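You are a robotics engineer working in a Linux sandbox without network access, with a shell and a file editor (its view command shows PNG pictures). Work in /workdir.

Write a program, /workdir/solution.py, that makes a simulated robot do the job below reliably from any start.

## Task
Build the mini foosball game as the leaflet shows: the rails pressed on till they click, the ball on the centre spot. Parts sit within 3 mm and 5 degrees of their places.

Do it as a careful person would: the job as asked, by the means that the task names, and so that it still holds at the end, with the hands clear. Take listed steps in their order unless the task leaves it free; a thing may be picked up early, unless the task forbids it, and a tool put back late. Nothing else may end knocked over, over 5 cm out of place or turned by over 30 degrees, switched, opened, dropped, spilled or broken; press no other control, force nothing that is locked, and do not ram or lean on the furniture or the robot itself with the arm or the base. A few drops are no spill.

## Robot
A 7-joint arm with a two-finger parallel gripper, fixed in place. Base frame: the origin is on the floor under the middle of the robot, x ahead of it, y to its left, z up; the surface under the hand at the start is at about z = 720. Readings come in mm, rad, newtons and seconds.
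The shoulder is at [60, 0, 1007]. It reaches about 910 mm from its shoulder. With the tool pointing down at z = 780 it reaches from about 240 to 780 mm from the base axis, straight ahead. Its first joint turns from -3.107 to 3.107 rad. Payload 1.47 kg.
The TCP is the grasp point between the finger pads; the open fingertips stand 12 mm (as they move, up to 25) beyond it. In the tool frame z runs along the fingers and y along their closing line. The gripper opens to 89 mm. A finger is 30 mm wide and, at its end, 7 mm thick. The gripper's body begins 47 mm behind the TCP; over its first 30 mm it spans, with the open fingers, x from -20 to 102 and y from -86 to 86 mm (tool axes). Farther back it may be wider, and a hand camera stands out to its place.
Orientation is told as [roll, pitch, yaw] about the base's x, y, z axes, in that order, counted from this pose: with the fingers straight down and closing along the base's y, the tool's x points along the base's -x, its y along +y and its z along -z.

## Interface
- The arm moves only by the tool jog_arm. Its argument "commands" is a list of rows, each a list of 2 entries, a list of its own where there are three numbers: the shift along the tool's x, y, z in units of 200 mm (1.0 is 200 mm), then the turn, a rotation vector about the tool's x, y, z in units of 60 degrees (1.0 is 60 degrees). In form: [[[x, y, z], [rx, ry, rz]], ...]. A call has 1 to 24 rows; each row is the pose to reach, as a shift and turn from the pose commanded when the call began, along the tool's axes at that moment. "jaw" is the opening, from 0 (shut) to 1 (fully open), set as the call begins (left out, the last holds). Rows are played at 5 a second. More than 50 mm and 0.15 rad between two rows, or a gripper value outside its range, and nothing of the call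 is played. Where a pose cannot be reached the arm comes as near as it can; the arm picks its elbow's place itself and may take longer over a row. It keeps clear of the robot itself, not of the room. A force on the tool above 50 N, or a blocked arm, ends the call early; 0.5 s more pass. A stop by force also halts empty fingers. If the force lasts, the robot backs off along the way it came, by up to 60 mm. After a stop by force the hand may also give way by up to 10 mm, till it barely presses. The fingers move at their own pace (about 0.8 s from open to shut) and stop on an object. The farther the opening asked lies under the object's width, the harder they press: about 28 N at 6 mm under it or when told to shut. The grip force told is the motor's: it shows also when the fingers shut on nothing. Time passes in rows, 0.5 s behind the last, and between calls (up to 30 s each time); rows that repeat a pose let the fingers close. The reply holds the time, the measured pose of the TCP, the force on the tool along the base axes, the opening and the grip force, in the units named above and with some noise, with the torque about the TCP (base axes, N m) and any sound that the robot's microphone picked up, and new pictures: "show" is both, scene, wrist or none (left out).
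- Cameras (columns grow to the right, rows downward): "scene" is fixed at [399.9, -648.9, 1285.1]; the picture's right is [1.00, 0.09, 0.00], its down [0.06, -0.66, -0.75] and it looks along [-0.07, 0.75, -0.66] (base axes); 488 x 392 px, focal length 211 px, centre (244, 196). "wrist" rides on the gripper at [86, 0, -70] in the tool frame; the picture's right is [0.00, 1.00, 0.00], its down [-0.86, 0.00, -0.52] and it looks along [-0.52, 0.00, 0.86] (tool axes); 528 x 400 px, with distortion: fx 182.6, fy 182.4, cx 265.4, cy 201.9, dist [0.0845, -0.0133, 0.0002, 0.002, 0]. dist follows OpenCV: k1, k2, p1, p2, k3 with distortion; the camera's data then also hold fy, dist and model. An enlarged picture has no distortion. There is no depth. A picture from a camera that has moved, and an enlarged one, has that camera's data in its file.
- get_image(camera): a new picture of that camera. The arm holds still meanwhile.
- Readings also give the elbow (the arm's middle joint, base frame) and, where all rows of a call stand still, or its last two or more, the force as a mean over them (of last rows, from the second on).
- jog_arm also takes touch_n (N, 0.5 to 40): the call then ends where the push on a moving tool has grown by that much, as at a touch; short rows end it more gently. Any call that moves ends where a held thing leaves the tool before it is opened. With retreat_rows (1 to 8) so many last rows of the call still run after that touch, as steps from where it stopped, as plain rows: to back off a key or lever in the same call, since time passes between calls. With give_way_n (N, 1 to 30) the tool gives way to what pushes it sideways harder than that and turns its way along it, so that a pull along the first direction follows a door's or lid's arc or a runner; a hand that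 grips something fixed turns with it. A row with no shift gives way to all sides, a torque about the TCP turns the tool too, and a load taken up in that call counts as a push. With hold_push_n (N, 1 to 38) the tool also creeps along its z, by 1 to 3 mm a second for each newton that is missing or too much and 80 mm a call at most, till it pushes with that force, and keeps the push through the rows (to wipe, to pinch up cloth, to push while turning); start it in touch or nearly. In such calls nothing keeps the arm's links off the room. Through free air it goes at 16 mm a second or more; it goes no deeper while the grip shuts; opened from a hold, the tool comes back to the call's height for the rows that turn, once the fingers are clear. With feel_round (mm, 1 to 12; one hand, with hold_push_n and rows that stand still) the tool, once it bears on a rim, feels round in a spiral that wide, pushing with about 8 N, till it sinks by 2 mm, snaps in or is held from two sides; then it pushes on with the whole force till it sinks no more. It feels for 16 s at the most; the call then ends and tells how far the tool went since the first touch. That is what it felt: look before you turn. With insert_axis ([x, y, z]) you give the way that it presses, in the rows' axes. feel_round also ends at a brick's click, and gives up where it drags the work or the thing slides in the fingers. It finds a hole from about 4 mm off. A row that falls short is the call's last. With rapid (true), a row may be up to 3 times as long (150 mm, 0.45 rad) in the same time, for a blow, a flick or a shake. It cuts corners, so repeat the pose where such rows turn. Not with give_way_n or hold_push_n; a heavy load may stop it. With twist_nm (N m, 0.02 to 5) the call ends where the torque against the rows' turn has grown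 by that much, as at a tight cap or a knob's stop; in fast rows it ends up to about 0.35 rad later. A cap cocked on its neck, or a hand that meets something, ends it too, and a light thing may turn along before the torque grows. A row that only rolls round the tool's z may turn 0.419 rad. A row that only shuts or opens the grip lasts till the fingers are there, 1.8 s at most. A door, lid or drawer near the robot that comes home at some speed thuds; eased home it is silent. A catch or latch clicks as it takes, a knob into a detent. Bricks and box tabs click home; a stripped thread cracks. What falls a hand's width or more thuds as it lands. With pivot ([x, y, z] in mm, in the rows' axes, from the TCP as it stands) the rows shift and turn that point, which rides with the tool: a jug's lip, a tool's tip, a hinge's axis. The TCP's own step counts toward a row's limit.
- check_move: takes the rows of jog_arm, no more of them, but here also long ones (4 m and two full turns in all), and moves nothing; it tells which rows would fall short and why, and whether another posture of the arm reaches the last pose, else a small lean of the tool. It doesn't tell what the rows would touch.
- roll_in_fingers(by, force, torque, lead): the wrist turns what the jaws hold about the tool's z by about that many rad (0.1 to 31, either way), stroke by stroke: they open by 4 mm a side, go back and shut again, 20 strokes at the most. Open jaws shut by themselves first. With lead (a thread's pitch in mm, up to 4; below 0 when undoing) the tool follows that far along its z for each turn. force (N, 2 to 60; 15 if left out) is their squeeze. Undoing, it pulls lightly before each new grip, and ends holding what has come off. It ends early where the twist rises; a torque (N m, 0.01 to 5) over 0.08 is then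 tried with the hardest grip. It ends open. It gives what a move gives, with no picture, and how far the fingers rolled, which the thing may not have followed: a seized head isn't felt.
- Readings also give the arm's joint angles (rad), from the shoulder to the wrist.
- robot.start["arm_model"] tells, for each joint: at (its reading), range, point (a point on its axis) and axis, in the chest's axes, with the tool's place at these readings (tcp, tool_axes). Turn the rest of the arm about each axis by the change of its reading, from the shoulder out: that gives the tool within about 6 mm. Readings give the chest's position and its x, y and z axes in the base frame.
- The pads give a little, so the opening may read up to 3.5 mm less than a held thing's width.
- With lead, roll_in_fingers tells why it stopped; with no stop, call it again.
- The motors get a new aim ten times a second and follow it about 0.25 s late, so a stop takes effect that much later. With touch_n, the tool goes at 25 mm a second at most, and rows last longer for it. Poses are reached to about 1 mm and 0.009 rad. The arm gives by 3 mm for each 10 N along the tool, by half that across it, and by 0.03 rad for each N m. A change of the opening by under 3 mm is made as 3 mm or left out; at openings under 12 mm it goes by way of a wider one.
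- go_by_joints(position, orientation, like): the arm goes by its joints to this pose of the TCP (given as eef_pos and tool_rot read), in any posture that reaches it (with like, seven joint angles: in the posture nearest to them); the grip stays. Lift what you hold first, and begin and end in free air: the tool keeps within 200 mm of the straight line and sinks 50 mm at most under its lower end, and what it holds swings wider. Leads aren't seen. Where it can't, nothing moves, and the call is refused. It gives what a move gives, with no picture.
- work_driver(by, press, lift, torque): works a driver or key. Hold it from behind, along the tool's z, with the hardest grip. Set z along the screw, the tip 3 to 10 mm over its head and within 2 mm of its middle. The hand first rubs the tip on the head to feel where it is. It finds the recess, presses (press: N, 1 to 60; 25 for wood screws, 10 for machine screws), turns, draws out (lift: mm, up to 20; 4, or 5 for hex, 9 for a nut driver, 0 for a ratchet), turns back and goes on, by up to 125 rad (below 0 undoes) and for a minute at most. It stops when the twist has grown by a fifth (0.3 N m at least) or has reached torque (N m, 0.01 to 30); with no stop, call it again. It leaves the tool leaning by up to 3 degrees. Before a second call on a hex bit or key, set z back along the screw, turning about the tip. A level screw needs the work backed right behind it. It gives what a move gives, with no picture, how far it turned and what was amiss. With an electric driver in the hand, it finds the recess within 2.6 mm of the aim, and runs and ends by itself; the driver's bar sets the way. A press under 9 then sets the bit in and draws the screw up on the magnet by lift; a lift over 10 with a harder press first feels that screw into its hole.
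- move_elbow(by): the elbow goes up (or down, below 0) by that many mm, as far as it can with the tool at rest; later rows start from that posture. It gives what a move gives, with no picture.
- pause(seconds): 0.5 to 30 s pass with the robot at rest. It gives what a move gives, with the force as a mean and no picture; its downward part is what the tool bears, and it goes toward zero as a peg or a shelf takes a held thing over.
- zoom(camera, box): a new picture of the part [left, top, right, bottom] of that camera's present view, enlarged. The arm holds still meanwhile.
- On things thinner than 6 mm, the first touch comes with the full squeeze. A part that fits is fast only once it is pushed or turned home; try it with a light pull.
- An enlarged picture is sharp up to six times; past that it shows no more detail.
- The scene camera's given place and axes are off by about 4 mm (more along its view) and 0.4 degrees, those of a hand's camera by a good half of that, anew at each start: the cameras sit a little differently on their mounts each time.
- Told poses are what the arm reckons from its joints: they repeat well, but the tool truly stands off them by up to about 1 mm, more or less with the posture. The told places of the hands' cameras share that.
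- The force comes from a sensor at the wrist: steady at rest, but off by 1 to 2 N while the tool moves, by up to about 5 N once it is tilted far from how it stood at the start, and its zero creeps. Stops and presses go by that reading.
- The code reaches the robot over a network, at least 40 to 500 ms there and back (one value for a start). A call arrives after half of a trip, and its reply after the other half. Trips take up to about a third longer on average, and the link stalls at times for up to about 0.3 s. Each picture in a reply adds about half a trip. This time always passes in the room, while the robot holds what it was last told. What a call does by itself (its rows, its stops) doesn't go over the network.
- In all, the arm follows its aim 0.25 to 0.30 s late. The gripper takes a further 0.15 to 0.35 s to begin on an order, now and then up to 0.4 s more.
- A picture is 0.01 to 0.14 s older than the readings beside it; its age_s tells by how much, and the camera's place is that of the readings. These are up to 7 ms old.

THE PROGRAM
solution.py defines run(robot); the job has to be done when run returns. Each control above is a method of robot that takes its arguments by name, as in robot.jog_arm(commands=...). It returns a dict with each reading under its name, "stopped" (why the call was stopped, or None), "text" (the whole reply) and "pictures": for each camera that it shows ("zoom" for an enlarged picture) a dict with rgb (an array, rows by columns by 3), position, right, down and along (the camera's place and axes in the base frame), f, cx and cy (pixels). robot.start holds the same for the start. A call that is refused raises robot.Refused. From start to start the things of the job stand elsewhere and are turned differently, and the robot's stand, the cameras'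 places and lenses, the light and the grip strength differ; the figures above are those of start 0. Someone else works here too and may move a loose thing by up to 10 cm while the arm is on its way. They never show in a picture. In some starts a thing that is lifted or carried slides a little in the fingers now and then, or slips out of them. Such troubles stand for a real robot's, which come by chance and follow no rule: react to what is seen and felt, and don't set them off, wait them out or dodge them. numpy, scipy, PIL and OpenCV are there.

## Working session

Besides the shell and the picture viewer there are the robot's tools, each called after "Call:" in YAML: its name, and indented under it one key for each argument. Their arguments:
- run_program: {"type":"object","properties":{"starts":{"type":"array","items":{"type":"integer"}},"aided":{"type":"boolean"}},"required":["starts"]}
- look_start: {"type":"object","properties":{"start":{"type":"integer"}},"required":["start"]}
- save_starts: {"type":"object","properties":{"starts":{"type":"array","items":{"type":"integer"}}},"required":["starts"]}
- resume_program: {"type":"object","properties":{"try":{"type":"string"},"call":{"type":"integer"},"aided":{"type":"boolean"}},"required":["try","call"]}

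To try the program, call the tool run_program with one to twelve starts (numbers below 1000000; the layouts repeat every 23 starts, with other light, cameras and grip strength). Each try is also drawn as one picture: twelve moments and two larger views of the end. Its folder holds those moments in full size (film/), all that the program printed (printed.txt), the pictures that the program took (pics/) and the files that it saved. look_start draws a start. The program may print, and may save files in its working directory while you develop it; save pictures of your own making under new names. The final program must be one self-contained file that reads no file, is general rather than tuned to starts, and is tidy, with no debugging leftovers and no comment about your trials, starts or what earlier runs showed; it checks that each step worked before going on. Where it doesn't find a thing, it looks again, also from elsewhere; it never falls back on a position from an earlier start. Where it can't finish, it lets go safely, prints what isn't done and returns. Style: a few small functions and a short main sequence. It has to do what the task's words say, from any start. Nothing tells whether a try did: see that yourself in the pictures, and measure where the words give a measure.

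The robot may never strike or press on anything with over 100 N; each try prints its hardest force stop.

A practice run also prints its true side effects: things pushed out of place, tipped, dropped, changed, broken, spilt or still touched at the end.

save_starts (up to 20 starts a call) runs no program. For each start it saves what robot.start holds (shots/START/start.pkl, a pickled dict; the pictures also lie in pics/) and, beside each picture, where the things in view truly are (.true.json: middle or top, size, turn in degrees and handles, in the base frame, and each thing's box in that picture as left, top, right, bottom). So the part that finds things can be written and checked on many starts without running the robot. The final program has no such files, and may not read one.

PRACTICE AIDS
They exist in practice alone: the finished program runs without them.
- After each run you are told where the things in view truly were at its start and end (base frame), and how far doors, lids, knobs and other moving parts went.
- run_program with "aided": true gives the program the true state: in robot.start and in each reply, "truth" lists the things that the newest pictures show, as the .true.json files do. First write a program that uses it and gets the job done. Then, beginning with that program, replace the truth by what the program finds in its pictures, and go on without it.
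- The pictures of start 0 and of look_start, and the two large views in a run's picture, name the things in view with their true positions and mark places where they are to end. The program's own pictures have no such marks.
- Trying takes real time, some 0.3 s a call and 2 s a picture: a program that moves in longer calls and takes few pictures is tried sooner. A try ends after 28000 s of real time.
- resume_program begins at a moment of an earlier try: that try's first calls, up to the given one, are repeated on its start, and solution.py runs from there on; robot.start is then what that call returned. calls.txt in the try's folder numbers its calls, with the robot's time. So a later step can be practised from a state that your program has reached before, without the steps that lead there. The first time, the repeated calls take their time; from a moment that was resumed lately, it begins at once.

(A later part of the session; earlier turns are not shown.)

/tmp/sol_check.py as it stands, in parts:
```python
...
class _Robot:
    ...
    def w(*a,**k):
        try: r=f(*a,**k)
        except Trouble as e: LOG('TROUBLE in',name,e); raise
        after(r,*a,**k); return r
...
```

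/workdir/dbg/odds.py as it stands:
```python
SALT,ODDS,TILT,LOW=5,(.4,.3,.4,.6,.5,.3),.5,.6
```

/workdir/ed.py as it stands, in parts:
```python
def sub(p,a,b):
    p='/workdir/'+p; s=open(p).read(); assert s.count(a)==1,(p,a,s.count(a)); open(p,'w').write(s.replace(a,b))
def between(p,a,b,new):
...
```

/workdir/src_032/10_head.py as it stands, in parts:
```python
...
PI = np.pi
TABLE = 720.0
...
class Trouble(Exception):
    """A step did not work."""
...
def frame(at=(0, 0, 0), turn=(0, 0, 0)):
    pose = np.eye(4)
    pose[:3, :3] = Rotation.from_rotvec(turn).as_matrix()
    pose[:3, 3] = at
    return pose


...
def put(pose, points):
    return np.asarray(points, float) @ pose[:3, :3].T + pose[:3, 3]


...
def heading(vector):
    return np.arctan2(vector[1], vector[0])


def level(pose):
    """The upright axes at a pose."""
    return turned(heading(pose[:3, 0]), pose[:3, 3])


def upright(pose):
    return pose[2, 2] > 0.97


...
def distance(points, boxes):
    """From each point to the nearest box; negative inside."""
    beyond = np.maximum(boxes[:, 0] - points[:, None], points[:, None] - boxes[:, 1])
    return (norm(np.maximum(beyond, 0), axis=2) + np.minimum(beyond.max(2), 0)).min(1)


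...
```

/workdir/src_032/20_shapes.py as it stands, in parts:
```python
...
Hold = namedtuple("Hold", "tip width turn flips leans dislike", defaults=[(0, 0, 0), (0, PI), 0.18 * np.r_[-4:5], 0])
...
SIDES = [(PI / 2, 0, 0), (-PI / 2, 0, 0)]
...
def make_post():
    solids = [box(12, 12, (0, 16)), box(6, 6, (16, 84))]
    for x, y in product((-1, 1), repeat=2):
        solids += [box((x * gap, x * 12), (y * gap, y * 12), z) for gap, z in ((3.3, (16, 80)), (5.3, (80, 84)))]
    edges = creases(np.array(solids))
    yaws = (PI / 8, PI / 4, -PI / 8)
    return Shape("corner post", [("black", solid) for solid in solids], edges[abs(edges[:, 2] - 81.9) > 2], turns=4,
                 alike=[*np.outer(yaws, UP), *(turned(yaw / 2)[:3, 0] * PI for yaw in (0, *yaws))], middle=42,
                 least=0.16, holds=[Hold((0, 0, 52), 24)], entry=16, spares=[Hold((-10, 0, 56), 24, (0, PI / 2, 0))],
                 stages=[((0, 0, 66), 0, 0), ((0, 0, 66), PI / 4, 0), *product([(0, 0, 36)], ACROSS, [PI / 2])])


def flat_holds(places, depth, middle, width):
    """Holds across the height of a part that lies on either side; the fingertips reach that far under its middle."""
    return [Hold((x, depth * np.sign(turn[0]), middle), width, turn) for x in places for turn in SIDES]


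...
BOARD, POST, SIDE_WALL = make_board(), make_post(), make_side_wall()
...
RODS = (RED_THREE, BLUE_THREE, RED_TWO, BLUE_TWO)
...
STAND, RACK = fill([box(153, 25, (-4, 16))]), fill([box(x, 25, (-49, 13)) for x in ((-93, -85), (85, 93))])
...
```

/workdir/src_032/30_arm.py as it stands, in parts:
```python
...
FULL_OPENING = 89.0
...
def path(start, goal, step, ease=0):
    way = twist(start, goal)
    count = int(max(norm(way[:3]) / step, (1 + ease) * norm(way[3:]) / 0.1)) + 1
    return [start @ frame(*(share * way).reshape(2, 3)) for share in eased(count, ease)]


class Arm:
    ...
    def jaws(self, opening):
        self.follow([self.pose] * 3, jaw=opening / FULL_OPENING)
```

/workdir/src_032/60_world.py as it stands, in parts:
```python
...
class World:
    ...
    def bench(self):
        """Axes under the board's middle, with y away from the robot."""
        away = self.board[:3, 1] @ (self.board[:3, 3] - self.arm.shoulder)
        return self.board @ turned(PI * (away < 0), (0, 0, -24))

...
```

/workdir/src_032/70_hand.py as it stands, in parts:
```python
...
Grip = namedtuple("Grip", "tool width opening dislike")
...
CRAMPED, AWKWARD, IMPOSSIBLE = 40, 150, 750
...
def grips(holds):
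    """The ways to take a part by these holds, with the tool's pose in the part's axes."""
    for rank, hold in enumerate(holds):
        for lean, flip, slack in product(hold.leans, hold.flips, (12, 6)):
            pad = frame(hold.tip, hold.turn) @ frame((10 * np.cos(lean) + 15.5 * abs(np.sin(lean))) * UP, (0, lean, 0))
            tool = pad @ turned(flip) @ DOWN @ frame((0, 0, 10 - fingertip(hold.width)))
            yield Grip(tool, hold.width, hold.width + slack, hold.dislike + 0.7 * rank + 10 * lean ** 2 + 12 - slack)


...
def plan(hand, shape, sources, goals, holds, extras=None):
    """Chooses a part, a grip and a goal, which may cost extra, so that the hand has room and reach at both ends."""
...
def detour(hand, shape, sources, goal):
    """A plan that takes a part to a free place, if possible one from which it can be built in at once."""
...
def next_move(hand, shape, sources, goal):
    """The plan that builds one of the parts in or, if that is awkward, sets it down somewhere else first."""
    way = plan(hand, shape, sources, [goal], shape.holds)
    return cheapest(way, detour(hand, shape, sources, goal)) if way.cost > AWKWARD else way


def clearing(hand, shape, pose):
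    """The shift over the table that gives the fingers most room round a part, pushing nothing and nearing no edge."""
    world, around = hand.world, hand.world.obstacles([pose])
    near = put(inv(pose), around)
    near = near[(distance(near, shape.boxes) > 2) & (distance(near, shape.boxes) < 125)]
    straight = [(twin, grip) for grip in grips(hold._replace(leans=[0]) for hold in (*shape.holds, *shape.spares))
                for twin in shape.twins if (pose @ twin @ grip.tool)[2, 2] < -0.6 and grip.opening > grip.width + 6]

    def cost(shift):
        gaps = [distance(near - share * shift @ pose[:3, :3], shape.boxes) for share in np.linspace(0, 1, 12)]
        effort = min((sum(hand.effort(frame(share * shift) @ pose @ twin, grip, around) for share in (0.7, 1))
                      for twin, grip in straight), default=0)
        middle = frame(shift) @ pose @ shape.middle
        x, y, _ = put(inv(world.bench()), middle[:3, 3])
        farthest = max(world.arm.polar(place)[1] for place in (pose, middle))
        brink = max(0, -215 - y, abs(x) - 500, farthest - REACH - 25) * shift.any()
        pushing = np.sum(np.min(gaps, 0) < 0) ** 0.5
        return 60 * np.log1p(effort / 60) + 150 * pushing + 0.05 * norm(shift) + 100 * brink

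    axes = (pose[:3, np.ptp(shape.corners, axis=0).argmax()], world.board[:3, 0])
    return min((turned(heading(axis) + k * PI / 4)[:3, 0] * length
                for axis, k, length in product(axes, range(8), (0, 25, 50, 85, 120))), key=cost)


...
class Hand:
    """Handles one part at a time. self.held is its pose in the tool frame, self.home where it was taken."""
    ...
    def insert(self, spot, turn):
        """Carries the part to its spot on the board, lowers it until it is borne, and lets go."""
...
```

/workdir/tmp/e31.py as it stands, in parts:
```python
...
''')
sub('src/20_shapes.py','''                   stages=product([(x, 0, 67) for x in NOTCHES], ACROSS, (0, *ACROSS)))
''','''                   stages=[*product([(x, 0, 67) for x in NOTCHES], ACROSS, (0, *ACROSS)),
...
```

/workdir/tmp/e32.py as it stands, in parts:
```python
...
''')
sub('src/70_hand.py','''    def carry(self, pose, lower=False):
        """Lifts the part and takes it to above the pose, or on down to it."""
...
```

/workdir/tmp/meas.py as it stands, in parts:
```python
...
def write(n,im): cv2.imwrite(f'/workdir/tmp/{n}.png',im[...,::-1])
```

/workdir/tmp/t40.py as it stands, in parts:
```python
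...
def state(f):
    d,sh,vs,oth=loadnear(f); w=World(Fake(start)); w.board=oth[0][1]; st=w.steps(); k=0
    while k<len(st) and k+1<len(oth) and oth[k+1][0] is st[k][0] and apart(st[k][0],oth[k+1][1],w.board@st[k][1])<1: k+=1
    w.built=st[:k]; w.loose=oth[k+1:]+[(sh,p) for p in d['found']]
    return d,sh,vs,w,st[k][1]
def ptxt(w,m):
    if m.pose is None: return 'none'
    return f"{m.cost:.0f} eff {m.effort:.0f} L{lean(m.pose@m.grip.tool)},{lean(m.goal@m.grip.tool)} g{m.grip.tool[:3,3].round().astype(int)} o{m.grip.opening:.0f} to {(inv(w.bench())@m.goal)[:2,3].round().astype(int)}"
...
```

```bash
cd /workdir && cat > tmp/e34.py <<'E'
import sys; sys.path.insert(0,'/workdir')
from ed import sub
sub('src/20_shapes.py','''                 least=0.16, holds=[Hold((0, 0, 52), 24)], entry=16, spares=[Hold((-10, 0, 56), 24, (0, PI / 2, 0))],
''','''                 least=0.16, holds=[Hold((0, 0, 52), 24)], entry=16,
                 spares=[Hold((-10, 0, z), 24, (0, PI / 2, 0), dislike=abs(z - 56) / 4) for z in (56, 80, 30, 6)],
''')
sub('src/70_hand.py','''    near = near[(distance(near, shape.boxes) > 2) & (distance(near, shape.boxes) < 125)]
''','''    near = near[(distance(near, shape.boxes) > 2) & (distance(near, shape.boxes) < 165)]
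    nearest_edge = min(-215, (inv(world.bench()) @ pose @ shape.middle)[1, 3])
''')
sub('src/70_hand.py','max(0, -215 - y, abs(x)','max(0, nearest_edge - y, abs(x)')
sub('src/70_hand.py','(0, 25, 50, 85, 120)','(0, 25, 50, 85, 120, 160)')
E
python3 tmp/e34.py && ./build.sh && cd tmp && L=$(grep -v 'run.*/02[0-5]_' posts.txt); (timeout 570 python3 t40.py $(echo "$L" | head -26) > after1.txt 2>&1 & timeout 570 python3 t40.py $(echo "$L" | tail -n +27) ../runs/033_start161/near0229.pkl ../runs/033_start161/near0217.pkl > after2.txt 2>&1; wait); cat after1.txt after2.txt | grep -v ' 0 eff 0 L.* t 0' | sed 's/corner post //' | cut -c1-200
```

```text
26_start120/near0165 at [ 167 -186   12] y-128 up [1. 0. 0.] 143 eff 43 L10,10 g[17  0 83] o36 to [42  0] DRAG [-35  35] -> 109 eff 8 L0,0 g[15  0 56] o36 to [42  0] t 18
26_start120/near0224 at [ 0  0 36] y-90 up [-0.  1.  0.] 6 eff 4 L31,59 g[19  0 64] o36 to [0 0] t 2
26_start123/near0110 at [-144  -31   36] y59 up [1. 0. 0.] 102 eff 2 L11,10 g[17  0 53] o36 to [42  0] t 8
26_start123/near0151 at [ 1  1 36] y90 up [ 0. -1. -0.] 6 eff 4 L31,59 g[19  0 64] o36 to [0 0] t 2
26_start124/near0115 at [-111   76   36] y-121 up [ 0. -1.  0.] 34 eff 27 L20,69 g[19  0 35] o36 to [0 0] t 8
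26_start124/near0148 at [-91  76  36] y107 up [1. 0. 0.] 75 eff 68 L21,69 g[19  0 35] o36 to [0 0] DRAG [0 0] -> 75 eff 68 L21,69 g[19  0 35] o36 to [0 0] t 20
26_start124/near0228 at [  -3 -187   12] y93 up [1. 0. 0.] 9 eff 8 L41,49 g[19  0 66] o36 to [0 0] t 3
26_start125/near0085 at [  20 -192   12] y-165 up [ 1. -0.  0.] 132 eff 32 L11,10 g[17  0  3] o30 to [-42   0] OTHER 0 eff 0 L0,0 g[ 0  0 77] o36 to [-147  -87] t 5
26_start125/near0130 at [ -15 -155   13] y-160 up [ 1. -0.  0.] 27 eff 21 L19,69 g[19  0 35] o36 to [0 0] t 7
26_start126/near0161 at [ -78 -179   12] y-72 up [1. 0. 0.] none DRAG [-35 -35] -> 34 eff 34 L41,49 g[19  0 90] o36 to [0 0] t 18
26_start126/near0204 at [   8 -159   12] y92 up [ 1. -0.  0.] 91 eff 10 L10,80 g[17  0 59] o36 to [0 0] t 8
27_start129/near0114 at [-91  -1  36] y-1 up [-0.  1.  0.] 82 eff 1 L10,80 g[17  0 59] o36 to [0 0] t 8
27_start131/near0161 at [   4 -198   12] y125 up [ 1. -0. -0.] 11 eff 4 L21,69 g[19  0 61] o36 to [0 0] t 3
28_start135/near0137 at [-276 -282   12] y-66 up [ 1.  0. -0.] 6 eff 4 L31,59 g[19  0 64] o36 to [0 0] t 2
28_start136/near0086 at [ -54 -192   12] y-90 up [ 1.  0. -0.] none DRAG [85  0] -> 150 eff 50 L0,0 g[15  0 56] o36 to [42  0] t 15
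28_start137/near0109 at [-248  -91   12] y-51 up [ 1. -0.  0.] 32 eff 30 L31,59 g[19  0 88] o36 to [0 0] t 8
28_start140/near0143 at [ -91 -183   12] y-56 up [ 1. -0. -0.] 748 eff 748 L41,49 g[19  0 90] o36 to [0 0] DRAG [25  4] -> 15 eff 13 L31,59 g[19  0 88] o36 to [0 0] t 16
29_start146/near0094 at [  54 -188   12] y113 up [ 1.  0. -0.] 129 eff 29 L31,31 g[19  0 -2] o36 to [-42   0] t 6
29_start148/near0133 at [-188 -200   12] y-140 up [ 1.  0. -0.] 8 eff 2 L21,69 g[19  0 61] o36 to [0 0] t 3
30_start202/near0115 at [-195 -108   12] y4 up [ 1.  0. -0.] 116 eff 15 L0,0 g[15  0  6] o36 to [-42   0] t 5
30_start209/near0116 at [ 304 -124   12] y-104 up [ 1. -0.  0.] 116 eff 16 L10,10 g[17  0  9] o36 to [42  0] t 5
30_start209/near0167 at [-70 -54  36] y-75 up [-0.  1.  0.] 101 eff 1 L0,0 g[15  0 56] o36 to [42  0] t 9
30_start210/near0083 at [ 113 -174   42] y99 up [-0.5  0.   0.9] 115 eff 115 L31,0 g[ 0  0 77] o36 to [-147  -87] DRAG [-15 -20] -> 0 eff 0 L31,0 g[ 0  0 77] o36 to [-147  -87] t 7
30_start210/near0123 at [ 116 -192   12] y-152 up [1. 0. 0.] 11 eff 4 L21,69 g[19  0 61] o36 to [0 0] t 4
30_start210/near0202 at [-197 -140   12] y111 up [ 1.  0. -0.] 129 eff 28 L0,0 g[15  0  6] o36 to [-42   0] t 7
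31_start219/near0164 at [ -73 -218   43] y-117 up [-0.  0.  1.] 2 eff 1 L21,21 g[ 5  0 81] o36 to [147  87] t 0
33_start160/near0160 at [198 -25  12] y92 up [ 1. -0.  0.] none DRAG [   0 -160] -> 104 eff 101 L31,59 g[19  0 64] o30 to [0 0] t 20
33_start160/near0239 at [209  44  12] y-2 up [0. 1. 0.] none DRAG [0 0] -> none t 21
33_start160/near0391 at [215  29  16] y178 up [ 0.9 -0.5 -0. ] none DRAG [ -1 -25] -> 488 eff 388 L41,31 g[19  0 72] o30 to [42  0] t 22
33_start161/near0115 at [ 152 -232   21] y172 up [1.  0.1 0.2] 129 eff 29 L53,41 g[19  0 -4] o36 to [-42   0] OTHER 0 eff 0 L0,0 g[ 0  0 77] o36 to [-147   87] t 5
33_start163/near0136 at [-196 -149   13] y157 up [ 1.  0. -0.] 25 eff 18 L21,69 g[19  0 35] o36 to [0 0] t 6
33_start179/near0138 at [ 166 -157   13] y41 up [ 1.  0. -0.] 113 eff 13 L31,31 g[19  0 22] o36 to [-42   0] t 7
Traceback (most recent call last):
  File "/workdir/tmp/t40.py", line 15, in <module>
    d,sh,vs,w,spot=state(f); h=Hand(w)
                   ~~~~~^^^
  File "/workdir/tmp/t40.py", line 6, in state
    d,sh,vs,oth=loadnear(f); w=World(Fake(start)); w.board=oth[0][1]; st=w.steps(); k=0
                ~~~~~~~~^^^
  File "/workdir/tmp/near.py", line 5, in loadnear
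    d=pickle.load(open(f,'rb')); vs=[]
                  ~~~~^^^^^^^^
FileNotFoundError: [Errno 2] No such file or directory: '../runs/033_start161/near0229.pkl'
```

```bash
cd /workdir && python3 - <<'E'
import sys; sys.path.insert(0,'/workdir')
from ed import sub
sub('src/20_shapes.py','dislike=abs(z - 56) / 4) for z in (56, 80, 30, 6)],','dislike=dislike) for z, dislike in ((56, 0), (10, 10))],')
E
./build.sh && cd tmp && L=$(grep -v 'run.*/02[0-5]_' posts.txt); (timeout 570 python3 t40.py $(echo "$L" | head -26) > after1.txt 2>&1 & timeout 570 python3 t40.py $(echo "$L" | tail -n +27) > after2.txt 2>&1; wait); diff <(cat before1.txt before2.txt | sed 's/ t [0-9]*$//') <(cat after1.txt after2.txt | sed 's/ t [0-9]*$//') | grep '^[<>]' | sort -k2,2 -s | sed 's/corner post //' | cut -c1-200
```

```text
< 26_start125/near0085 at [  20 -192   12] y-165 up [ 1. -0.  0.] none OTHER 0 eff 0 L0,0 g[ 0  0 77] o36 to [-147  -87]
> 26_start125/near0085 at [  20 -192   12] y-165 up [ 1. -0.  0.] 130 eff 29 L11,10 g[17  0  7] o30 to [-42   0] OTHER 0 eff 0 L0,0 g[ 0  0 77] o36 to [-147  -87]
< 26_start126/near0161 at [ -78 -179   12] y-72 up [1. 0. 0.] none DRAG [-35 -35] -> 42 eff 35 L21,69 g[19  0 61] o30 to [0 0]
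> 26_start126/near0161 at [ -78 -179   12] y-72 up [1. 0. 0.] none DRAG [ 35 -35] -> 30 eff 23 L21,69 g[19  0 61] o30 to [0 0]
< 28_start137/near0109 at [-248  -91   12] y-51 up [ 1. -0.  0.] 131 eff 30 L31,31 g[19  0 64] o36 to [-42   0]
> 28_start137/near0109 at [-248  -91   12] y-51 up [ 1. -0.  0.] 112 eff 11 L0,0 g[15  0 10] o36 to [-42   0]
< 28_start140/near0143 at [ -91 -183   12] y-56 up [ 1. -0. -0.] none DRAG [ 41 -29] -> 126 eff 26 L21,21 g[19  0 51] o30 to [-42   0]
> 28_start140/near0143 at [ -91 -183   12] y-56 up [ 1. -0. -0.] none DRAG [ 41 -29] -> 115 eff 15 L10,10 g[17  0  7] o36 to [-42   0]
< 29_start146/near0094 at [  54 -188   12] y113 up [ 1.  0. -0.] 621 eff 618 L31,59 g[19  0 64] o30 to [0 0] DRAG [-31  40] -> 14 eff 7 L21,69 g[19  0 61] o36 to [0 0]
> 29_start146/near0094 at [  54 -188   12] y113 up [ 1.  0. -0.] 140 eff 39 L31,31 g[19  0  2] o36 to [-42   0]
< 30_start202/near0115 at [-195 -108   12] y4 up [ 1.  0. -0.] none DRAG [-85   0] -> 101 eff 1 L0,0 g[15  0 56] o36 to [42  0]
> 30_start202/near0115 at [-195 -108   12] y4 up [ 1.  0. -0.] 112 eff 12 L10,10 g[17  0  7] o36 to [-42   0]
< 30_start209/near0116 at [ 304 -124   12] y-104 up [ 1. -0.  0.] 373 eff 366 L20,69 g[19  0 61] o30 to [0 0] DRAG [-22 -82] -> 6 eff 4 L31,59 g[19  0 64] o36 to [0 0]
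> 30_start209/near0116 at [ 304 -124   12] y-104 up [ 1. -0.  0.] 115 eff 15 L10,10 g[17  0 13] o36 to [42  0]
< 33_start160/near0160 at [198 -25  12] y92 up [ 1. -0.  0.] none DRAG [ 0 50] -> none
> 33_start160/near0160 at [198 -25  12] y92 up [ 1. -0.  0.] none DRAG [ 14 -20] -> 316 eff 216 L11,10 g[17  0  7] o36 to [-42   0]
< 33_start161/near0115 at [ 152 -232   21] y172 up [1.  0.1 0.2] none OTHER 0 eff 0 L0,0 g[ 0  0 77] o36 to [-147   87]
> 33_start161/near0115 at [ 152 -232   21] y172 up [1.  0.1 0.2] 131 eff 30 L53,41 g[19  0  0] o30 to [-42   0] OTHER 0 eff 0 L0,0 g[ 0  0 77] o36 to [-147   87]
< 33_start163/near0136 at [-196 -149   13] y157 up [ 1.  0. -0.] 123 eff 22 L0,0 g[15  0 56] o30 to [-42   0] OTHER 0 eff 0 L0,0 g[ 0  0 77] o36 to [147 -87]
> 33_start163/near0136 at [-196 -149   13] y157 up [ 1.  0. -0.] 114 eff 13 L21,21 g[19  0 15] o36 to [-42   0]
< 33_start179/near0138 at [ 166 -157   13] y41 up [ 1.  0. -0.] 138 eff 38 L10,10 g[17  0 59] o36 to [-42   0]
> 33_start179/near0138 at [ 166 -157   13] y41 up [ 1.  0. -0.] 113 eff 13 L10,10 g[17  0  7] o36 to [-42   0]
```

```bash
cd /workdir/tmp && python3 - <<'E'
s=open('t40.py').read()
s=s.replace("    return d,sh,vs,w,st[k][1]","    w.holders=[put(level(p), RACK if k_ in RODS else STAND) for k_,p in oth[k+1:] if upright(p) and (k_ is SIDE_WALL or k_ in RODS and abs(p[2,3]-TABLE-49)<3)]\n    return d,sh,vs,w,st[k][1]")
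open('t40.py','w').write(s)
E
cat > t49.py <<'E'
from t40 import *
f=sys.argv[1]; d,sh,vs,w,spot=state(f); h=Hand(w); p=d['found'][0]; B=inv(w.bench()); goal=w.board@spot
for k,q in w.loose: print(k.name,(B@q)[:3,3].round(),round(np.degrees(heading((B@q)[:3,0]))))
for step in range(4):
    m=next_move(h,sh,[p],goal); print('at',(B@p@sh.middle)[:3,3].round(),ptxt(w,m))
    if m.effort<=CRAMPED: break
    c=clearing(h,sh,p); print(' drag',(B[:3,:3]@c).round())
    if not c.any(): break
    p=frame(c)@p; w.loose[-1]=(sh,p)
E
python3 t49.py ../runs/033_start160/near0160.pkl & python3 t49.py ../runs/033_start161/near0115.pkl | tail -3; wait
```

```text
corner post [ 166. -274.    0.] -16
corner post [ 115. -251.   13.] 172
at [ 152. -232.   21.] 131 eff 30 L53,41 g[19  0  0] o30 to [-42   0]
red goal wall [  96. -174.    0.] -3
blue goal wall [ -92. -161.    0.] 3
red 3-player rod [-419.   40.   50.] -81
blue 3-player rod [-366.   49.   51.] 99
red 2-player rod [-313.   57.   49.] -81
blue 2-player rod [-259.   66.   50.] 99
long rail [366. -51.   0.] 93
long rail [333. -76.   0.] 94
short rail [492. -69.   0.] 106
short rail [ 423. -122.    0.] -85
ball [-430. -213.   16.] 48
side wall [233.  -7.   4.] -92
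side wall [277.  -9.   4.] -92
corner post [205.  16.  12.] 92
at [198. -25.  12.] none
 drag [ -4. -25.   0.]
at [193. -50.  12.] none
 drag [ 0. 85.  0.]
at [193.  35.  12.] none
 drag [0. 0. 0.]
```

```bash
cd /workdir/tmp && cat > t50.py <<'E'
from t40 import *
import ds
POST.spares.append(Hold((0,-4,42),84,(-PI/2,0,0),dislike=15)); POST.spares.append(Hold((0,4,42),84,(PI/2,0,0),dislike=15))
POST.spares[-2:]=flat_holds([0],0,42,84)[:1]
g0=ds.grips
ds.grips=lambda holds:(g._replace(opening=min(g.opening,89)) for g in g0(holds))
for f in sys.argv[1:]:
    d,sh,vs,w,spot=state(f); h=Hand(w); p=d['found'][0]; B=inv(w.bench()); goal=w.board@spot
    m=next_move(h,sh,[p],goal); print(f[-24:],(B@p@sh.middle)[:3,3].round(),ptxt(w,m))
    print('  only end to end:',ptxt(w,detour(h,sh,[p],goal) if 0 else plan(h,sh,[p],[w.bench()@s for s in sh.stages],POST.spares[-1:])))
E
python3 t50.py ../runs/033_start160/near0160.pkl ../runs/026_start126/near0161.pkl ../runs/028_start136/near0086.pkl ../runs/028_start140/near0143.pkl ../runs/030_start202/near0115.pkl
```

```text
33_start160/near0160.pkl [198. -25.  12.] 117 eff 17 L10,10 g[  1 -17  42] o89 to [42  0]
  only end to end: 15 eff 15 L10,10 g[  1 -17  42] o89 to [42  0]
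26_start126/near0161.pkl [ -78. -179.   12.] 151 eff 50 L31,31 g[ -2 -20  42] o89 to [-42   0]
  only end to end: 48 eff 48 L31,31 g[ -2 -20  42] o89 to [-42   0]
28_start136/near0086.pkl [ -54. -192.   12.] 145 eff 45 L10,10 g[  1 -17  42] o89 to [42  0]
  only end to end: 43 eff 43 L10,10 g[  1 -17  42] o89 to [42  0]
28_start140/near0143.pkl [ -91. -183.   12.] 154 eff 53 L31,31 g[  2 -20  42] o89 to [42  0]
  only end to end: 51 eff 51 L31,31 g[  2 -20  42] o89 to [42  0]
30_start202/near0115.pkl [-195. -108.   12.] 122 eff 22 L10,10 g[17  0  7] o36 to [-42   0]
  only end to end: none
```

```bash
cd /workdir && python3 - <<'E'
import sys; sys.path.insert(0,'/workdir')
from ed import sub
sub('src/20_shapes.py','''                 least=0.16, holds=[Hold((0, 0, 52), 24)], entry=16,
                 spares=[Hold((-10, 0, z), 24, (0, PI / 2, 0), dislike=dislike) for z, dislike in ((56, 0), (10, 10))],
''','''                 least=0.16, holds=[Hold((0, 0, 52), 24)], entry=16, spares=spares,
''')
sub('src/20_shapes.py','''    yaws = (PI / 8, PI / 4, -PI / 8)
''','''    yaws = (PI / 8, PI / 4, -PI / 8)
    spares = [Hold((-10, 0, 56), 24, (0, PI / 2, 0)), Hold((-10, 0, 10), 24, (0, PI / 2, 0), dislike=10),
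              Hold((0, 3, 42), 84, SIDES[0], dislike=15)]
''')
sub('src/70_hand.py','''            yield Grip(tool, hold.width, hold.width + slack, hold.dislike + 0.7 * rank + 10 * lean ** 2 + 12 - slack)
''','''            dislike = hold.dislike + 0.7 * rank + 10 * lean ** 2 + 12 - slack
            yield Grip(tool, hold.width, min(hold.width + slack, FULL_OPENING), dislike)
''')
sub('src/30_arm.py','jaw=opening / FULL_OPENING)','jaw=min(opening / FULL_OPENING, 1))')
E
cat > dbg/stop4.py <<'E'


# ======== practice only: stop after the posts
_build=build
def build(world,hand,shape,spot,found=()):
    if shape is not POST: raise Trouble('harness stop')
    return _build(world,hand,shape,spot,found)
E
grep -n "def flat_holds" -A3 src/20_shapes.py; ./build.sh && cd tmp && L=$(grep -v 'run.*/02[0-5]_' posts.txt); (timeout 570 python3 t40.py $(echo "$L" | head -26) > after1.txt 2>&1 & timeout 570 python3 t40.py $(echo "$L" | tail -n +27) > after2.txt 2>&1; wait); cat after1.txt after2.txt | grep -v ' 0 eff 0 L.* t 0' | sed 's/corner post //' | cut -c1-200; cd ..; ./build.sh dbg/log.py dbg/drop.py dbg/odds.py dbg/stop4.py
```

```text
160:def flat_holds(places, depth, middle, width):
161-    """Holds across the height of a part that lies on either side; the fingertips reach that far under its middle."""
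162-    return [Hold((x, depth * np.sign(turn[0]), middle), width, turn) for x in places for turn in SIDES]
163-
26_start120/near0165 at [ 167 -186   12] y-128 up [1. 0. 0.] 176 eff 29 L21,21 g[ -1 -16  42] o89 to [42  0] t 7
26_start120/near0224 at [ 0  0 36] y-90 up [-0.  1.  0.] 6 eff 4 L31,59 g[19  0 64] o36 to [0 0] t 2
26_start123/near0110 at [-144  -31   36] y59 up [1. 0. 0.] 102 eff 2 L11,10 g[17  0 53] o36 to [42  0] t 6
26_start123/near0151 at [ 1  1 36] y90 up [ 0. -1. -0.] 6 eff 4 L31,59 g[19  0 64] o36 to [0 0] t 2
26_start124/near0115 at [-111   76   36] y-121 up [ 0. -1.  0.] 42 eff 36 L20,69 g[19  0 61] o36 to [0 0] t 8
26_start124/near0148 at [-91  76  36] y107 up [1. 0. 0.] 82 eff 3 L10,80 g[17  0 59] o36 to [0 0] t 7
26_start124/near0228 at [  -3 -187   12] y93 up [1. 0. 0.] 9 eff 8 L41,49 g[19  0 66] o36 to [0 0] t 3
26_start125/near0085 at [  20 -192   12] y-165 up [ 1. -0.  0.] 130 eff 29 L11,10 g[17  0  7] o30 to [-42   0] OTHER 0 eff 0 L0,0 g[ 0  0 77] o36 to [-147  -87] t 5
26_start125/near0130 at [ -15 -155   13] y-160 up [ 1. -0.  0.] 48 eff 41 L19,69 g[19  0 61] o36 to [0 0] DRAG [-24  -6] -> 16 eff 10 L19,69 g[19  0 61] o36 to [0 0] t 16
26_start126/near0161 at [ -78 -179   12] y-72 up [1. 0. 0.] 272 eff 171 L31,31 g[ -2 -17  42] o89 to [-42   0] DRAG [ 35 -35] -> 30 eff 23 L21,69 g[19  0 61] o30 to [0 0] t 17
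26_start126/near0204 at [   8 -159   12] y92 up [ 1. -0.  0.] 91 eff 10 L10,80 g[17  0 59] o36 to [0 0] t 6
27_start129/near0114 at [-91  -1  36] y-1 up [-0.  1.  0.] 82 eff 1 L10,80 g[17  0 59] o36 to [0 0] t 7
27_start131/near0161 at [   4 -198   12] y125 up [ 1. -0. -0.] 11 eff 4 L21,69 g[19  0 61] o36 to [0 0] t 3
28_start135/near0137 at [-276 -282   12] y-66 up [ 1.  0. -0.] 6 eff 4 L31,59 g[19  0 64] o36 to [0 0] t 3
28_start136/near0086 at [ -54 -192   12] y-90 up [ 1.  0. -0.] 262 eff 162 L10,10 g[  1 -14  42] o89 to [42  0] DRAG [85  0] -> 140 eff 40 L0,0 g[  0 -11  42] o89 to [42  0] t 14
28_start137/near0109 at [-248  -91   12] y-51 up [ 1. -0.  0.] 112 eff 11 L0,0 g[15  0 10] o36 to [-42   0] t 6
28_start140/near0143 at [ -91 -183   12] y-56 up [ 1. -0. -0.] 246 eff 145 L31,31 g[  2 -17  42] o89 to [42  0] DRAG [ 41 -29] -> 115 eff 15 L10,10 g[17  0  7] o36 to [-42   0] t 17
29_start146/near0094 at [  54 -188   12] y113 up [ 1.  0. -0.] 124 eff 24 L11,10 g[ -1 -14  42] o89 to [-42   0] t 7
29_start148/near0133 at [-188 -200   12] y-140 up [ 1.  0. -0.] 8 eff 2 L21,69 g[19  0 61] o36 to [0 0] t 3
30_start202/near0115 at [-195 -108   12] y4 up [ 1.  0. -0.] 122 eff 22 L10,10 g[17  0  7] o36 to [-42   0] t 6
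30_start209/near0116 at [ 304 -124   12] y-104 up [ 1. -0.  0.] 115 eff 15 L10,10 g[17  0 13] o36 to [42  0] t 6
30_start209/near0167 at [-70 -54  36] y-75 up [-0.  1.  0.] 101 eff 1 L0,0 g[15  0 56] o36 to [42  0] t 7
30_start210/near0083 at [ 113 -174   42] y99 up [-0.5  0.   0.9] 115 eff 115 L31,0 g[ 0  0 77] o36 to [-147  -87] DRAG [-15 -20] -> 0 eff 0 L31,0 g[ 0  0 77] o36 to [-147  -87] t 8
30_start210/near0123 at [ 116 -192   12] y-152 up [1. 0. 0.] 11 eff 4 L21,69 g[19  0 61] o36 to [0 0] t 3
30_start210/near0202 at [-197 -140   12] y111 up [ 1.  0. -0.] 142 eff 42 L0,0 g[  0 -11  42] o89 to [-42   0] DRAG [-101  -65] -> 81 eff 1 L11,80 g[17  0 59] o36 to [0 0] t 21
31_start219/near0164 at [ -73 -218   43] y-117 up [-0.  0.  1.] 2 eff 1 L21,21 g[ 5  0 81] o36 to [147  87] t 0
33_start160/near0160 at [198 -25  12] y92 up [ 1. -0.  0.] 137 eff 34 L10,10 g[ -1 -14  42] o89 to [42  0] t 7
33_start160/near0239 at [209  44  12] y-2 up [0. 1. 0.] 304 eff 203 L21,21 g[  1 -16  42] o89 to [42  0] DRAG [0 0] -> 304 eff 203 L21,21 g[  1 -16  42] o89 to [42  0] t 23
33_start160/near0391 at [215  29  16] y178 up [ 0.9 -0.5 -0. ] 542 eff 442 L8,21 g[ -1 -16  42] o89 to [-42   0] DRAG [0 0] -> 542 eff 442 L8,21 g[ -1 -16  42] o89 to [-42   0] t 23
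33_start161/near0115 at [ 152 -232   21] y172 up [1.  0.1 0.2] 124 eff 24 L21,10 g[ -1 -14  42] o89 to [-42   0] OTHER 0 eff 0 L0,0 g[ 0  0 77] o36 to [-147   87] t 5
33_start163/near0136 at [-196 -149   13] y157 up [ 1.  0. -0.] 114 eff 13 L21,21 g[19  0 15] o36 to [-42   0] t 6
33_start179/near0138 at [ 166 -157   13] y41 up [ 1.  0. -0.] 113 eff 13 L10,10 g[17  0  7] o36 to [-42   0] t 6
```

```bash
cd /workdir && python3 - <<'E'
import sys; sys.path.insert(0,'/workdir')
from ed import sub
sub('src/20_shapes.py','Hold((0, 3, 42), 84, SIDES[0], dislike=15)','Hold((0, 0, 42), 84, SIDES[0], dislike=18)')
E
echo '_D_all=True
_carry3=Hand.carry
def _carry4(h,pose,**kw):
    if _D["todo"] is not None and not _D.get("more") and not any(k<4 for k in _D["todo"]):
        _D["more"]=True; _D["todo"]|={k for k in range(4) if k>len(h.world.built)}
    return _carry3(h,pose,**kw)
Hand.carry=_carry4' >> dbg/stop4.py; ./build.sh dbg/log.py dbg/drop.py dbg/odds.py dbg/stop4.py
```

```text
(no output)
```

Call:
run_program:
  starts: [160,161,162,164,167,169]
  aided: true

```text
start 160: the program ran to its end; ended at 403 s after 187 calls; force stops 0; side effects: none; picture: runs/034_start160/film.png
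truly, at the start (base frame, mm): game board middle [356.0, 434.0, 732.0], turned -48.0 degrees; corner post middle [122.0, 501.0, 762.0], turned -38.0 degrees; corner post middle [170.0, 330.0, 762.0], turned 5.0 degrees; corner post middle [364.0, 92.0, 762.0], turned -126.0 degrees; corner post middle [58.0, 516.0, 762.0], turned -25.0 degrees; side wall middle [507.0, 256.0, 754.0], turned 40.0 degrees; red goal wall middle [299.0, 253.0, 750.0], turned -51.0 degrees; side wall middle [536.0, 223.0, 754.0], turned 40.0 degrees; blue goal wall middle [183.0, 402.0, 750.0], turned -45.0 degrees; red two-player rod middle [175.0, 688.0, 758.0], turned -39.0 degrees; blue three-player rod middle [160.0, 755.0, 758.0], turned 141.0 degrees; red three-player rod middle [91.0, 755.0, 758.0], turned -39.0 degrees; blue two-player rod middle [244.0, 687.0, 758.0], turned 141.0 degrees; small ball middle [-90.0, 611.0, 734.0], turned -68.0 degrees; long rail middle [522.0, 136.0, 728.0], turned 46.0 degrees; short rail middle [549.0, 38.0, 728.0], turned 47.0 degrees
truly, at the end (base frame, mm): game board middle [356.0, 434.0, 732.0], turned -48.0 degrees; corner post middle [193.0, 485.0, 770.0], turned -48.0 degrees; corner post middle [390.0, 267.0, 770.0], turned -48.0 degrees; corner post middle [519.0, 383.0, 770.0], turned -138.0 degrees; corner post middle [322.0, 602.0, 770.0], turned -48.0 degrees; side wall middle [507.0, 256.0, 754.0], turned 40.0 degrees; red goal wall middle [299.0, 253.0, 750.0], turned -51.0 degrees; side wall middle [536.0, 223.0, 754.0], turned 40.0 degrees; blue goal wall middle [183.0, 402.0, 750.0], turned -45.0 degrees; red two-player rod middle [175.0, 688.0, 758.0], turned -39.0 degrees; blue three-player rod middle [160.0,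 755.0, 758.0], turned 141.0 degrees; red three-player rod middle [91.0, 755.0, 758.0], turned -39.0 degrees; blue two-player rod middle [244.0, 687.0, 758.0], turned 141.0 degrees; small ball middle [-90.0, 611.0, 734.0], turned -68.0 degrees; long rail middle [522.0, 136.0, 728.0], turned 46.0 degrees; short rail middle [549.0, 38.0, 728.0], turned 47.0 degrees
Stopped: harness stop. Not done: side wall, side wall, red goal wall, blue goal wall, red 2-player rod, red 3-player rod, blue 3-player rod, blue 2-player rod, long rail, long rail, short rail, short rail, ball.

start 161: the program ran to its end; ended at 678 s after 279 calls; force stops 0; side effects: none; picture: runs/034_start161/film.png
truly, at the start (base frame, mm): game board middle [551.0, 156.0, 732.0], turned -83.0 degrees; corner post middle [366.0, 381.0, 762.0], turned -63.0 degrees; corner post middle [300.0, 31.0, 762.0], turned -37.0 degrees; corner post middle [394.0, 175.0, 762.0], turned 71.0 degrees; corner post middle [300.0, -44.0, 762.0], turned -98.0 degrees; side wall middle [485.0, -69.0, 754.0], turned 1.0 degrees; red goal wall middle [370.0, 50.0, 750.0], turned -90.0 degrees; side wall middle [485.0, -113.0, 754.0], turned 1.0 degrees; blue goal wall middle [323.0, 257.0, 750.0], turned -86.0 degrees; red two-player rod middle [522.0, 452.0, 758.0], turned -86.0 degrees; blue three-player rod middle [561.0, 509.0, 758.0], turned 94.0 degrees; red three-player rod middle [514.0, 560.0, 758.0], turned -86.0 degrees; blue two-player rod middle [568.0, 401.0, 758.0], turned 94.0 degrees; small ball middle [318.0, 573.0, 734.0], turned -109.0 degrees; long rail middle [426.0, -172.0, 728.0], turned 4.0 degrees; short rail middle [400.0, -250.0, 728.0], turned 3.0 degrees
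truly, at the end (base frame, mm): game board middle [551.0, 156.0, 732.0], turned -83.0 degrees; corner post middle [446.0, 291.0, 770.0], turned -83.0 degrees; corner post middle [655.0, 21.0, 770.0], turned -83.0 degrees; corner post middle [483.0, -1.0, 770.0], turned -83.0 degrees; side wall middle [485.0, -69.0, 754.0], turned 1.0 degrees; red goal wall middle [370.0, 50.0, 750.0], turned -90.0 degrees; side wall middle [485.0, -113.0, 754.0], turned 1.0 degrees; blue goal wall middle [323.0, 257.0, 750.0], turned -86.0 degrees; red two-player rod middle [522.0, 452.0, 758.0], turned -86.0 degrees; blue three-player rod middle [561.0, 509.0, 758.0], turned 94.0 degrees; red three-player rod middle [514.0, 560.0, 758.0], turned -86.0 degrees; blue two-player rod middle [568.0, 401.0, 758.0], turned 94.0 degrees; long rail middle [426.0, -172.0, 728.0], turned 4.0 degrees; short rail middle [400.0, -250.0, 728.0], turned 3.0 degrees; long rail middle [430.0, -211.0, 728.0], turned 0.0 degrees; short rail middle [452.0, -339.0, 728.0], turned 154.0 degrees
Stopped: harness stop. Not done: side wall, side wall, red goal wall, blue goal wall, red 2-player rod, red 3-player rod, blue 3-player rod, blue 2-player rod, long rail, long rail, short rail, short rail, ball.

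start 162: the program ran to its end; ended at 1522 s after 533 calls; force stops 0; side effects: none; picture: runs/034_start162/film.png
truly, at the start (base frame, mm): game board middle [470.0, 533.0, 732.0], turned -41.0 degrees; corner post middle [311.0, 403.0, 762.0], turned -16.0 degrees; corner post middle [410.0, 193.0, 762.0], turned 78.0 degrees; corner post middle [177.0, 497.0, 762.0], turned -176.0 degrees; corner post middle [352.0, 308.0, 762.0], turned 43.0 degrees; side wall middle [562.0, 295.0, 754.0], turned 45.0 degrees; red goal wall middle [435.0, 334.0, 750.0], turned -54.0 degrees; side wall middle [593.0, 264.0, 754.0], turned 45.0 degrees; blue goal wall middle [289.0, 504.0, 750.0], turned -43.0 degrees; red two-player rod middle [203.0, 664.0, 758.0], turned -44.0 degrees; blue three-player rod middle [195.0, 732.0, 758.0], turned 136.0 degrees; red three-player rod middle [126.0, 739.0, 758.0], turned -44.0 degrees; blue two-player rod middle [272.0, 657.0, 758.0], turned 136.0 degrees; long rail middle [742.0, 302.0, 728.0], turned 39.0 degrees; short rail middle [596.0, 135.0, 728.0], turned 28.0 degrees; long rail middle [731.0, 181.0, 728.0], turned -133.0 degrees
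truly, at the end (base frame, mm): game board middle [470.0, 533.0, 732.0], turned -41.0 degrees; corner post middle [639.0, 502.0, 770.0], turned -131.0 degrees; corner post middle [416.0, 695.0, 770.0], turned 49.0 degrees; corner post middle [302.0, 564.0, 770.0], turned 49.0 degrees; side wall middle [564.0, 293.0, 754.0], turned 45.0 degrees; red goal wall middle [435.0, 334.0, 750.0], turned -54.0 degrees; side wall middle [593.0, 264.0, 754.0], turned 45.0 degrees; blue goal wall middle [290.0, 504.0, 750.0], turned -43.0 degrees; red two-player rod middle [203.0, 664.0, 758.0], turned -44.0 degrees; blue three-player rod middle [194.0, 732.0, 758.0], turned 136.0 degrees; red three-player rod middle [125.0, 739.0, 758.0], turned -44.0 degrees; blue two-player rod middle [272.0, 656.0, 758.0], turned 136.0 degrees; long rail middle [742.0, 302.0, 728.0], turned 39.0 degrees; short rail middle [596.0, 135.0, 728.0], turned 28.0 degrees; long rail middle [731.0, 181.0, 728.0], turned -133.0 degrees; short rail middle [774.0, 163.0, 728.0], turned -133.0 degrees
Stopped: harness stop. Not done: side wall, side wall, red goal wall, blue goal wall, red 2-player rod, red 3-player rod, blue 3-player rod, blue 2-player rod, long rail, long rail, short rail, short rail, ball.

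start 164: the program ran to its end; ended at 908 s after 324 calls; force stops 0; side effects: none; picture: runs/034_start164/film.png
truly, at the start (base frame, mm): game board middle [521.0, 94.0, 732.0], turned -88.0 degrees; corner post middle [283.0, 276.0, 762.0], turned 151.0 degrees; corner post middle [319.0, 226.0, 762.0], turned 119.0 degrees; corner post middle [304.0, 41.0, 762.0], turned -153.0 degrees; corner post middle [311.0, -35.0, 762.0], turned 127.0 degrees; side wall middle [506.0, -124.0, 754.0], turned 3.0 degrees; red goal wall middle [377.0, 13.0, 750.0], turned -87.0 degrees; side wall middle [509.0, -168.0, 754.0], turned 3.0 degrees; blue goal wall middle [373.0, 200.0, 750.0], turned -86.0 degrees; red two-player rod middle [474.0, 379.0, 758.0], turned -90.0 degrees; blue three-player rod middle [516.0, 434.0, 758.0], turned 90.0 degrees; red three-player rod middle [473.0, 487.0, 758.0], turned -90.0 degrees; blue two-player rod middle [517.0, 326.0, 758.0], turned 90.0 degrees; small ball middle [357.0, 561.0, 734.0], turned -107.0 degrees; long rail middle [415.0, -218.0, 728.0], turned 1.0 degrees; short rail middle [378.0, -300.0, 728.0], turned 179.0 degrees
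truly, at the end (base frame, mm): game board middle [521.0, 94.0, 732.0], turned -88.0 degrees; corner post middle [439.0, -56.0, 770.0], turned 92.0 degrees; corner post middle [604.0, 244.0, 770.0], turned 91.0 degrees; corner post middle [430.0, 238.0, 770.0], turned -178.0 degrees; side wall middle [506.0, -124.0, 754.0], turned 3.0 degrees; red goal wall middle [377.0, 13.0, 750.0], turned -87.0 degrees; side wall middle [509.0, -168.0, 754.0], turned 3.0 degrees; blue goal wall middle [373.0, 200.0, 750.0], turned -86.0 degrees; red two-player rod middle [474.0, 379.0, 758.0], turned -90.0 degrees; blue three-player rod middle [516.0, 434.0, 758.0], turned 90.0 degrees; red three-player rod middle [473.0, 487.0, 758.0], turned -90.0 degrees; blue two-player rod middle [517.0, 326.0, 758.0], turned 90.0 degrees; small ball middle [357.0, 561.0, 734.0], turned -107.0 degrees; long rail middle [415.0, -218.0, 728.0], turned 1.0 degrees; short rail middle [378.0, -300.0, 728.0], turned 179.0 degrees; long rail middle [451.0, -257.0, 728.0], turned -2.0 degrees
Stopped: it was not found. Not done: corner post, side wall, side wall, red goal wall, blue goal wall, red 2-player rod, red 3-player rod, blue 3-player rod, blue 2-player rod, long rail, long rail, short rail, short rail, ball.

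start 167: the program ran to its end; ended at 1169 s after 425 calls; force stops 0; side effects: none; picture: runs/034_start167/film.png
truly, at the start (base frame, mm): game board middle [555.0, 113.0, 732.0], turned 89.0 degrees; corner post middle [276.0, 206.0, 762.0], turned -11.0 degrees; corner post middle [370.0, 304.0, 762.0], turned -47.0 degrees; corner post middle [332.0, 96.0, 762.0], turned 2.0 degrees; corner post middle [305.0, 161.0, 762.0], turned 70.0 degrees; side wall middle [461.0, -122.0, 754.0], turned 3.0 degrees; red goal wall middle [346.0, 8.0, 750.0], turned -145.0 degrees; side wall middle [463.0, -166.0, 754.0], turned 3.0 degrees; blue goal wall middle [410.0, 180.0, 750.0], turned -90.0 degrees; red two-player rod middle [440.0, 428.0, 758.0], turned -94.0 degrees; blue three-player rod middle [486.0, 479.0, 758.0], turned 86.0 degrees; red three-player rod middle [526.0, 574.0, 747.0], turned -78.0 degrees; blue two-player rod middle [479.0, 371.0, 758.0], turned 86.0 degrees; small ball middle [317.0, 551.0, 734.0], turned -96.0 degrees; long rail middle [439.0, -220.0, 728.0], turned 4.0 degrees; short rail middle [444.0, -405.0, 728.0], turned 1.0 degrees
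truly, at the end (base frame, mm): game board middle [556.0, 113.0, 732.0], turned 89.0 degrees; corner post middle [641.0, -35.0, 770.0], turned 180.0 degrees; corner post middle [644.0, 259.0, 770.0], turned 90.0 degrees; corner post middle [470.0, 260.0, 770.0], turned -91.0 degrees; corner post middle [467.0, -34.0, 770.0], turned -1.0 degrees; side wall middle [461.0, -122.0, 754.0], turned 3.0 degrees; red goal wall middle [349.0, 5.0, 750.0], turned -155.0 degrees; side wall middle [463.0, -166.0, 754.0], turned 3.0 degrees; blue goal wall middle [410.0, 180.0, 750.0], turned -90.0 degrees; red two-player rod middle [440.0, 428.0, 758.0], turned -94.0 degrees; blue three-player rod middle [486.0, 479.0, 758.0], turned 86.0 degrees; red three-player rod middle [526.0, 574.0, 747.0], turned -78.0 degrees; blue two-player rod middle [479.0, 370.0, 758.0], turned 86.0 degrees; long rail middle [439.0, -220.0, 728.0], turned 4.0 degrees; short rail middle [444.0, -405.0, 728.0], turned 1.0 degrees; long rail middle [463.0, -290.0, 728.0], turned 9.0 degrees
Stopped: harness stop. Not done: side wall, side wall, red goal wall, blue goal wall, red 2-player rod, red 3-player rod, blue 3-player rod, blue 2-player rod, long rail, long rail, short rail, short rail, ball.

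start 169: the program ran to its end; ended at 716 s after 266 calls; force stops 0; side effects: none; picture: runs/034_start169/film.png
truly, at the start (base frame, mm): game board middle [539.0, 102.0, 732.0], turned -89.0 degrees; corner post middle [318.0, 237.0, 762.0], turned 87.0 degrees; corner post middle [297.0, 280.0, 762.0], turned -7.0 degrees; corner post middle [300.0, 110.0, 762.0], turned 79.0 degrees; corner post middle [313.0, 173.0, 762.0], turned -135.0 degrees; side wall middle [463.0, -120.0, 754.0], turned 5.0 degrees; red goal wall middle [343.0, 2.0, 750.0], turned -55.0 degrees; side wall middle [467.0, -164.0, 754.0], turned 5.0 degrees; blue goal wall middle [382.0, 194.0, 750.0], turned -94.0 degrees; red two-player rod middle [461.0, 410.0, 758.0], turned -83.0 degrees; blue three-player rod middle [497.0, 469.0, 758.0], turned 97.0 degrees; red three-player rod middle [540.0, 559.0, 747.0], turned -92.0 degrees; blue two-player rod middle [510.0, 361.0, 758.0], turned 97.0 degrees; small ball middle [306.0, 489.0, 734.0], turned -76.0 degrees; long rail middle [475.0, -229.0, 728.0], turned 1.0 degrees; short rail middle [343.0, -306.0, 728.0], turned -9.0 degrees
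truly, at the end (base frame, mm): game board middle [539.0, 102.0, 732.0], turned -89.0 degrees; corner post middle [623.0, 251.0, 770.0], turned 91.0 degrees; corner post middle [629.0, -43.0, 770.0], turned 1.0 degrees; corner post middle [449.0, 248.0, 770.0], turned 91.0 degrees; corner post middle [455.0, -47.0, 770.0], turned -179.0 degrees; side wall middle [463.0, -120.0, 754.0], turned 5.0 degrees; red goal wall middle [343.0, 2.0, 750.0], turned -55.0 degrees; side wall middle [467.0, -164.0, 754.0], turned 5.0 degrees; blue goal wall middle [382.0, 194.0, 750.0], turned -94.0 degrees; red two-player rod middle [471.0, 408.0, 764.0], turned -81.0 degrees; blue three-player rod middle [497.0, 469.0, 758.0], turned 97.0 degrees; red three-player rod middle [540.0, 559.0, 747.0], turned -92.0 degrees; blue two-player rod middle [510.0, 362.0, 758.0], turned 97.0 degrees; small ball middle [306.0, 489.0, 734.0], turned -76.0 degrees; long rail middle [475.0, -229.0, 728.0], turned 1.0 degrees; short rail middle [343.0, -306.0, 728.0], turned -9.0 degrees
Stopped: harness stop. Not done: side wall, side wall, red goal wall, blue goal wall, red 2-player rod, red 3-player rod, blue 3-player rod, blue 2-player rod, long rail, long rail, short rail, short rail, ball.
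```

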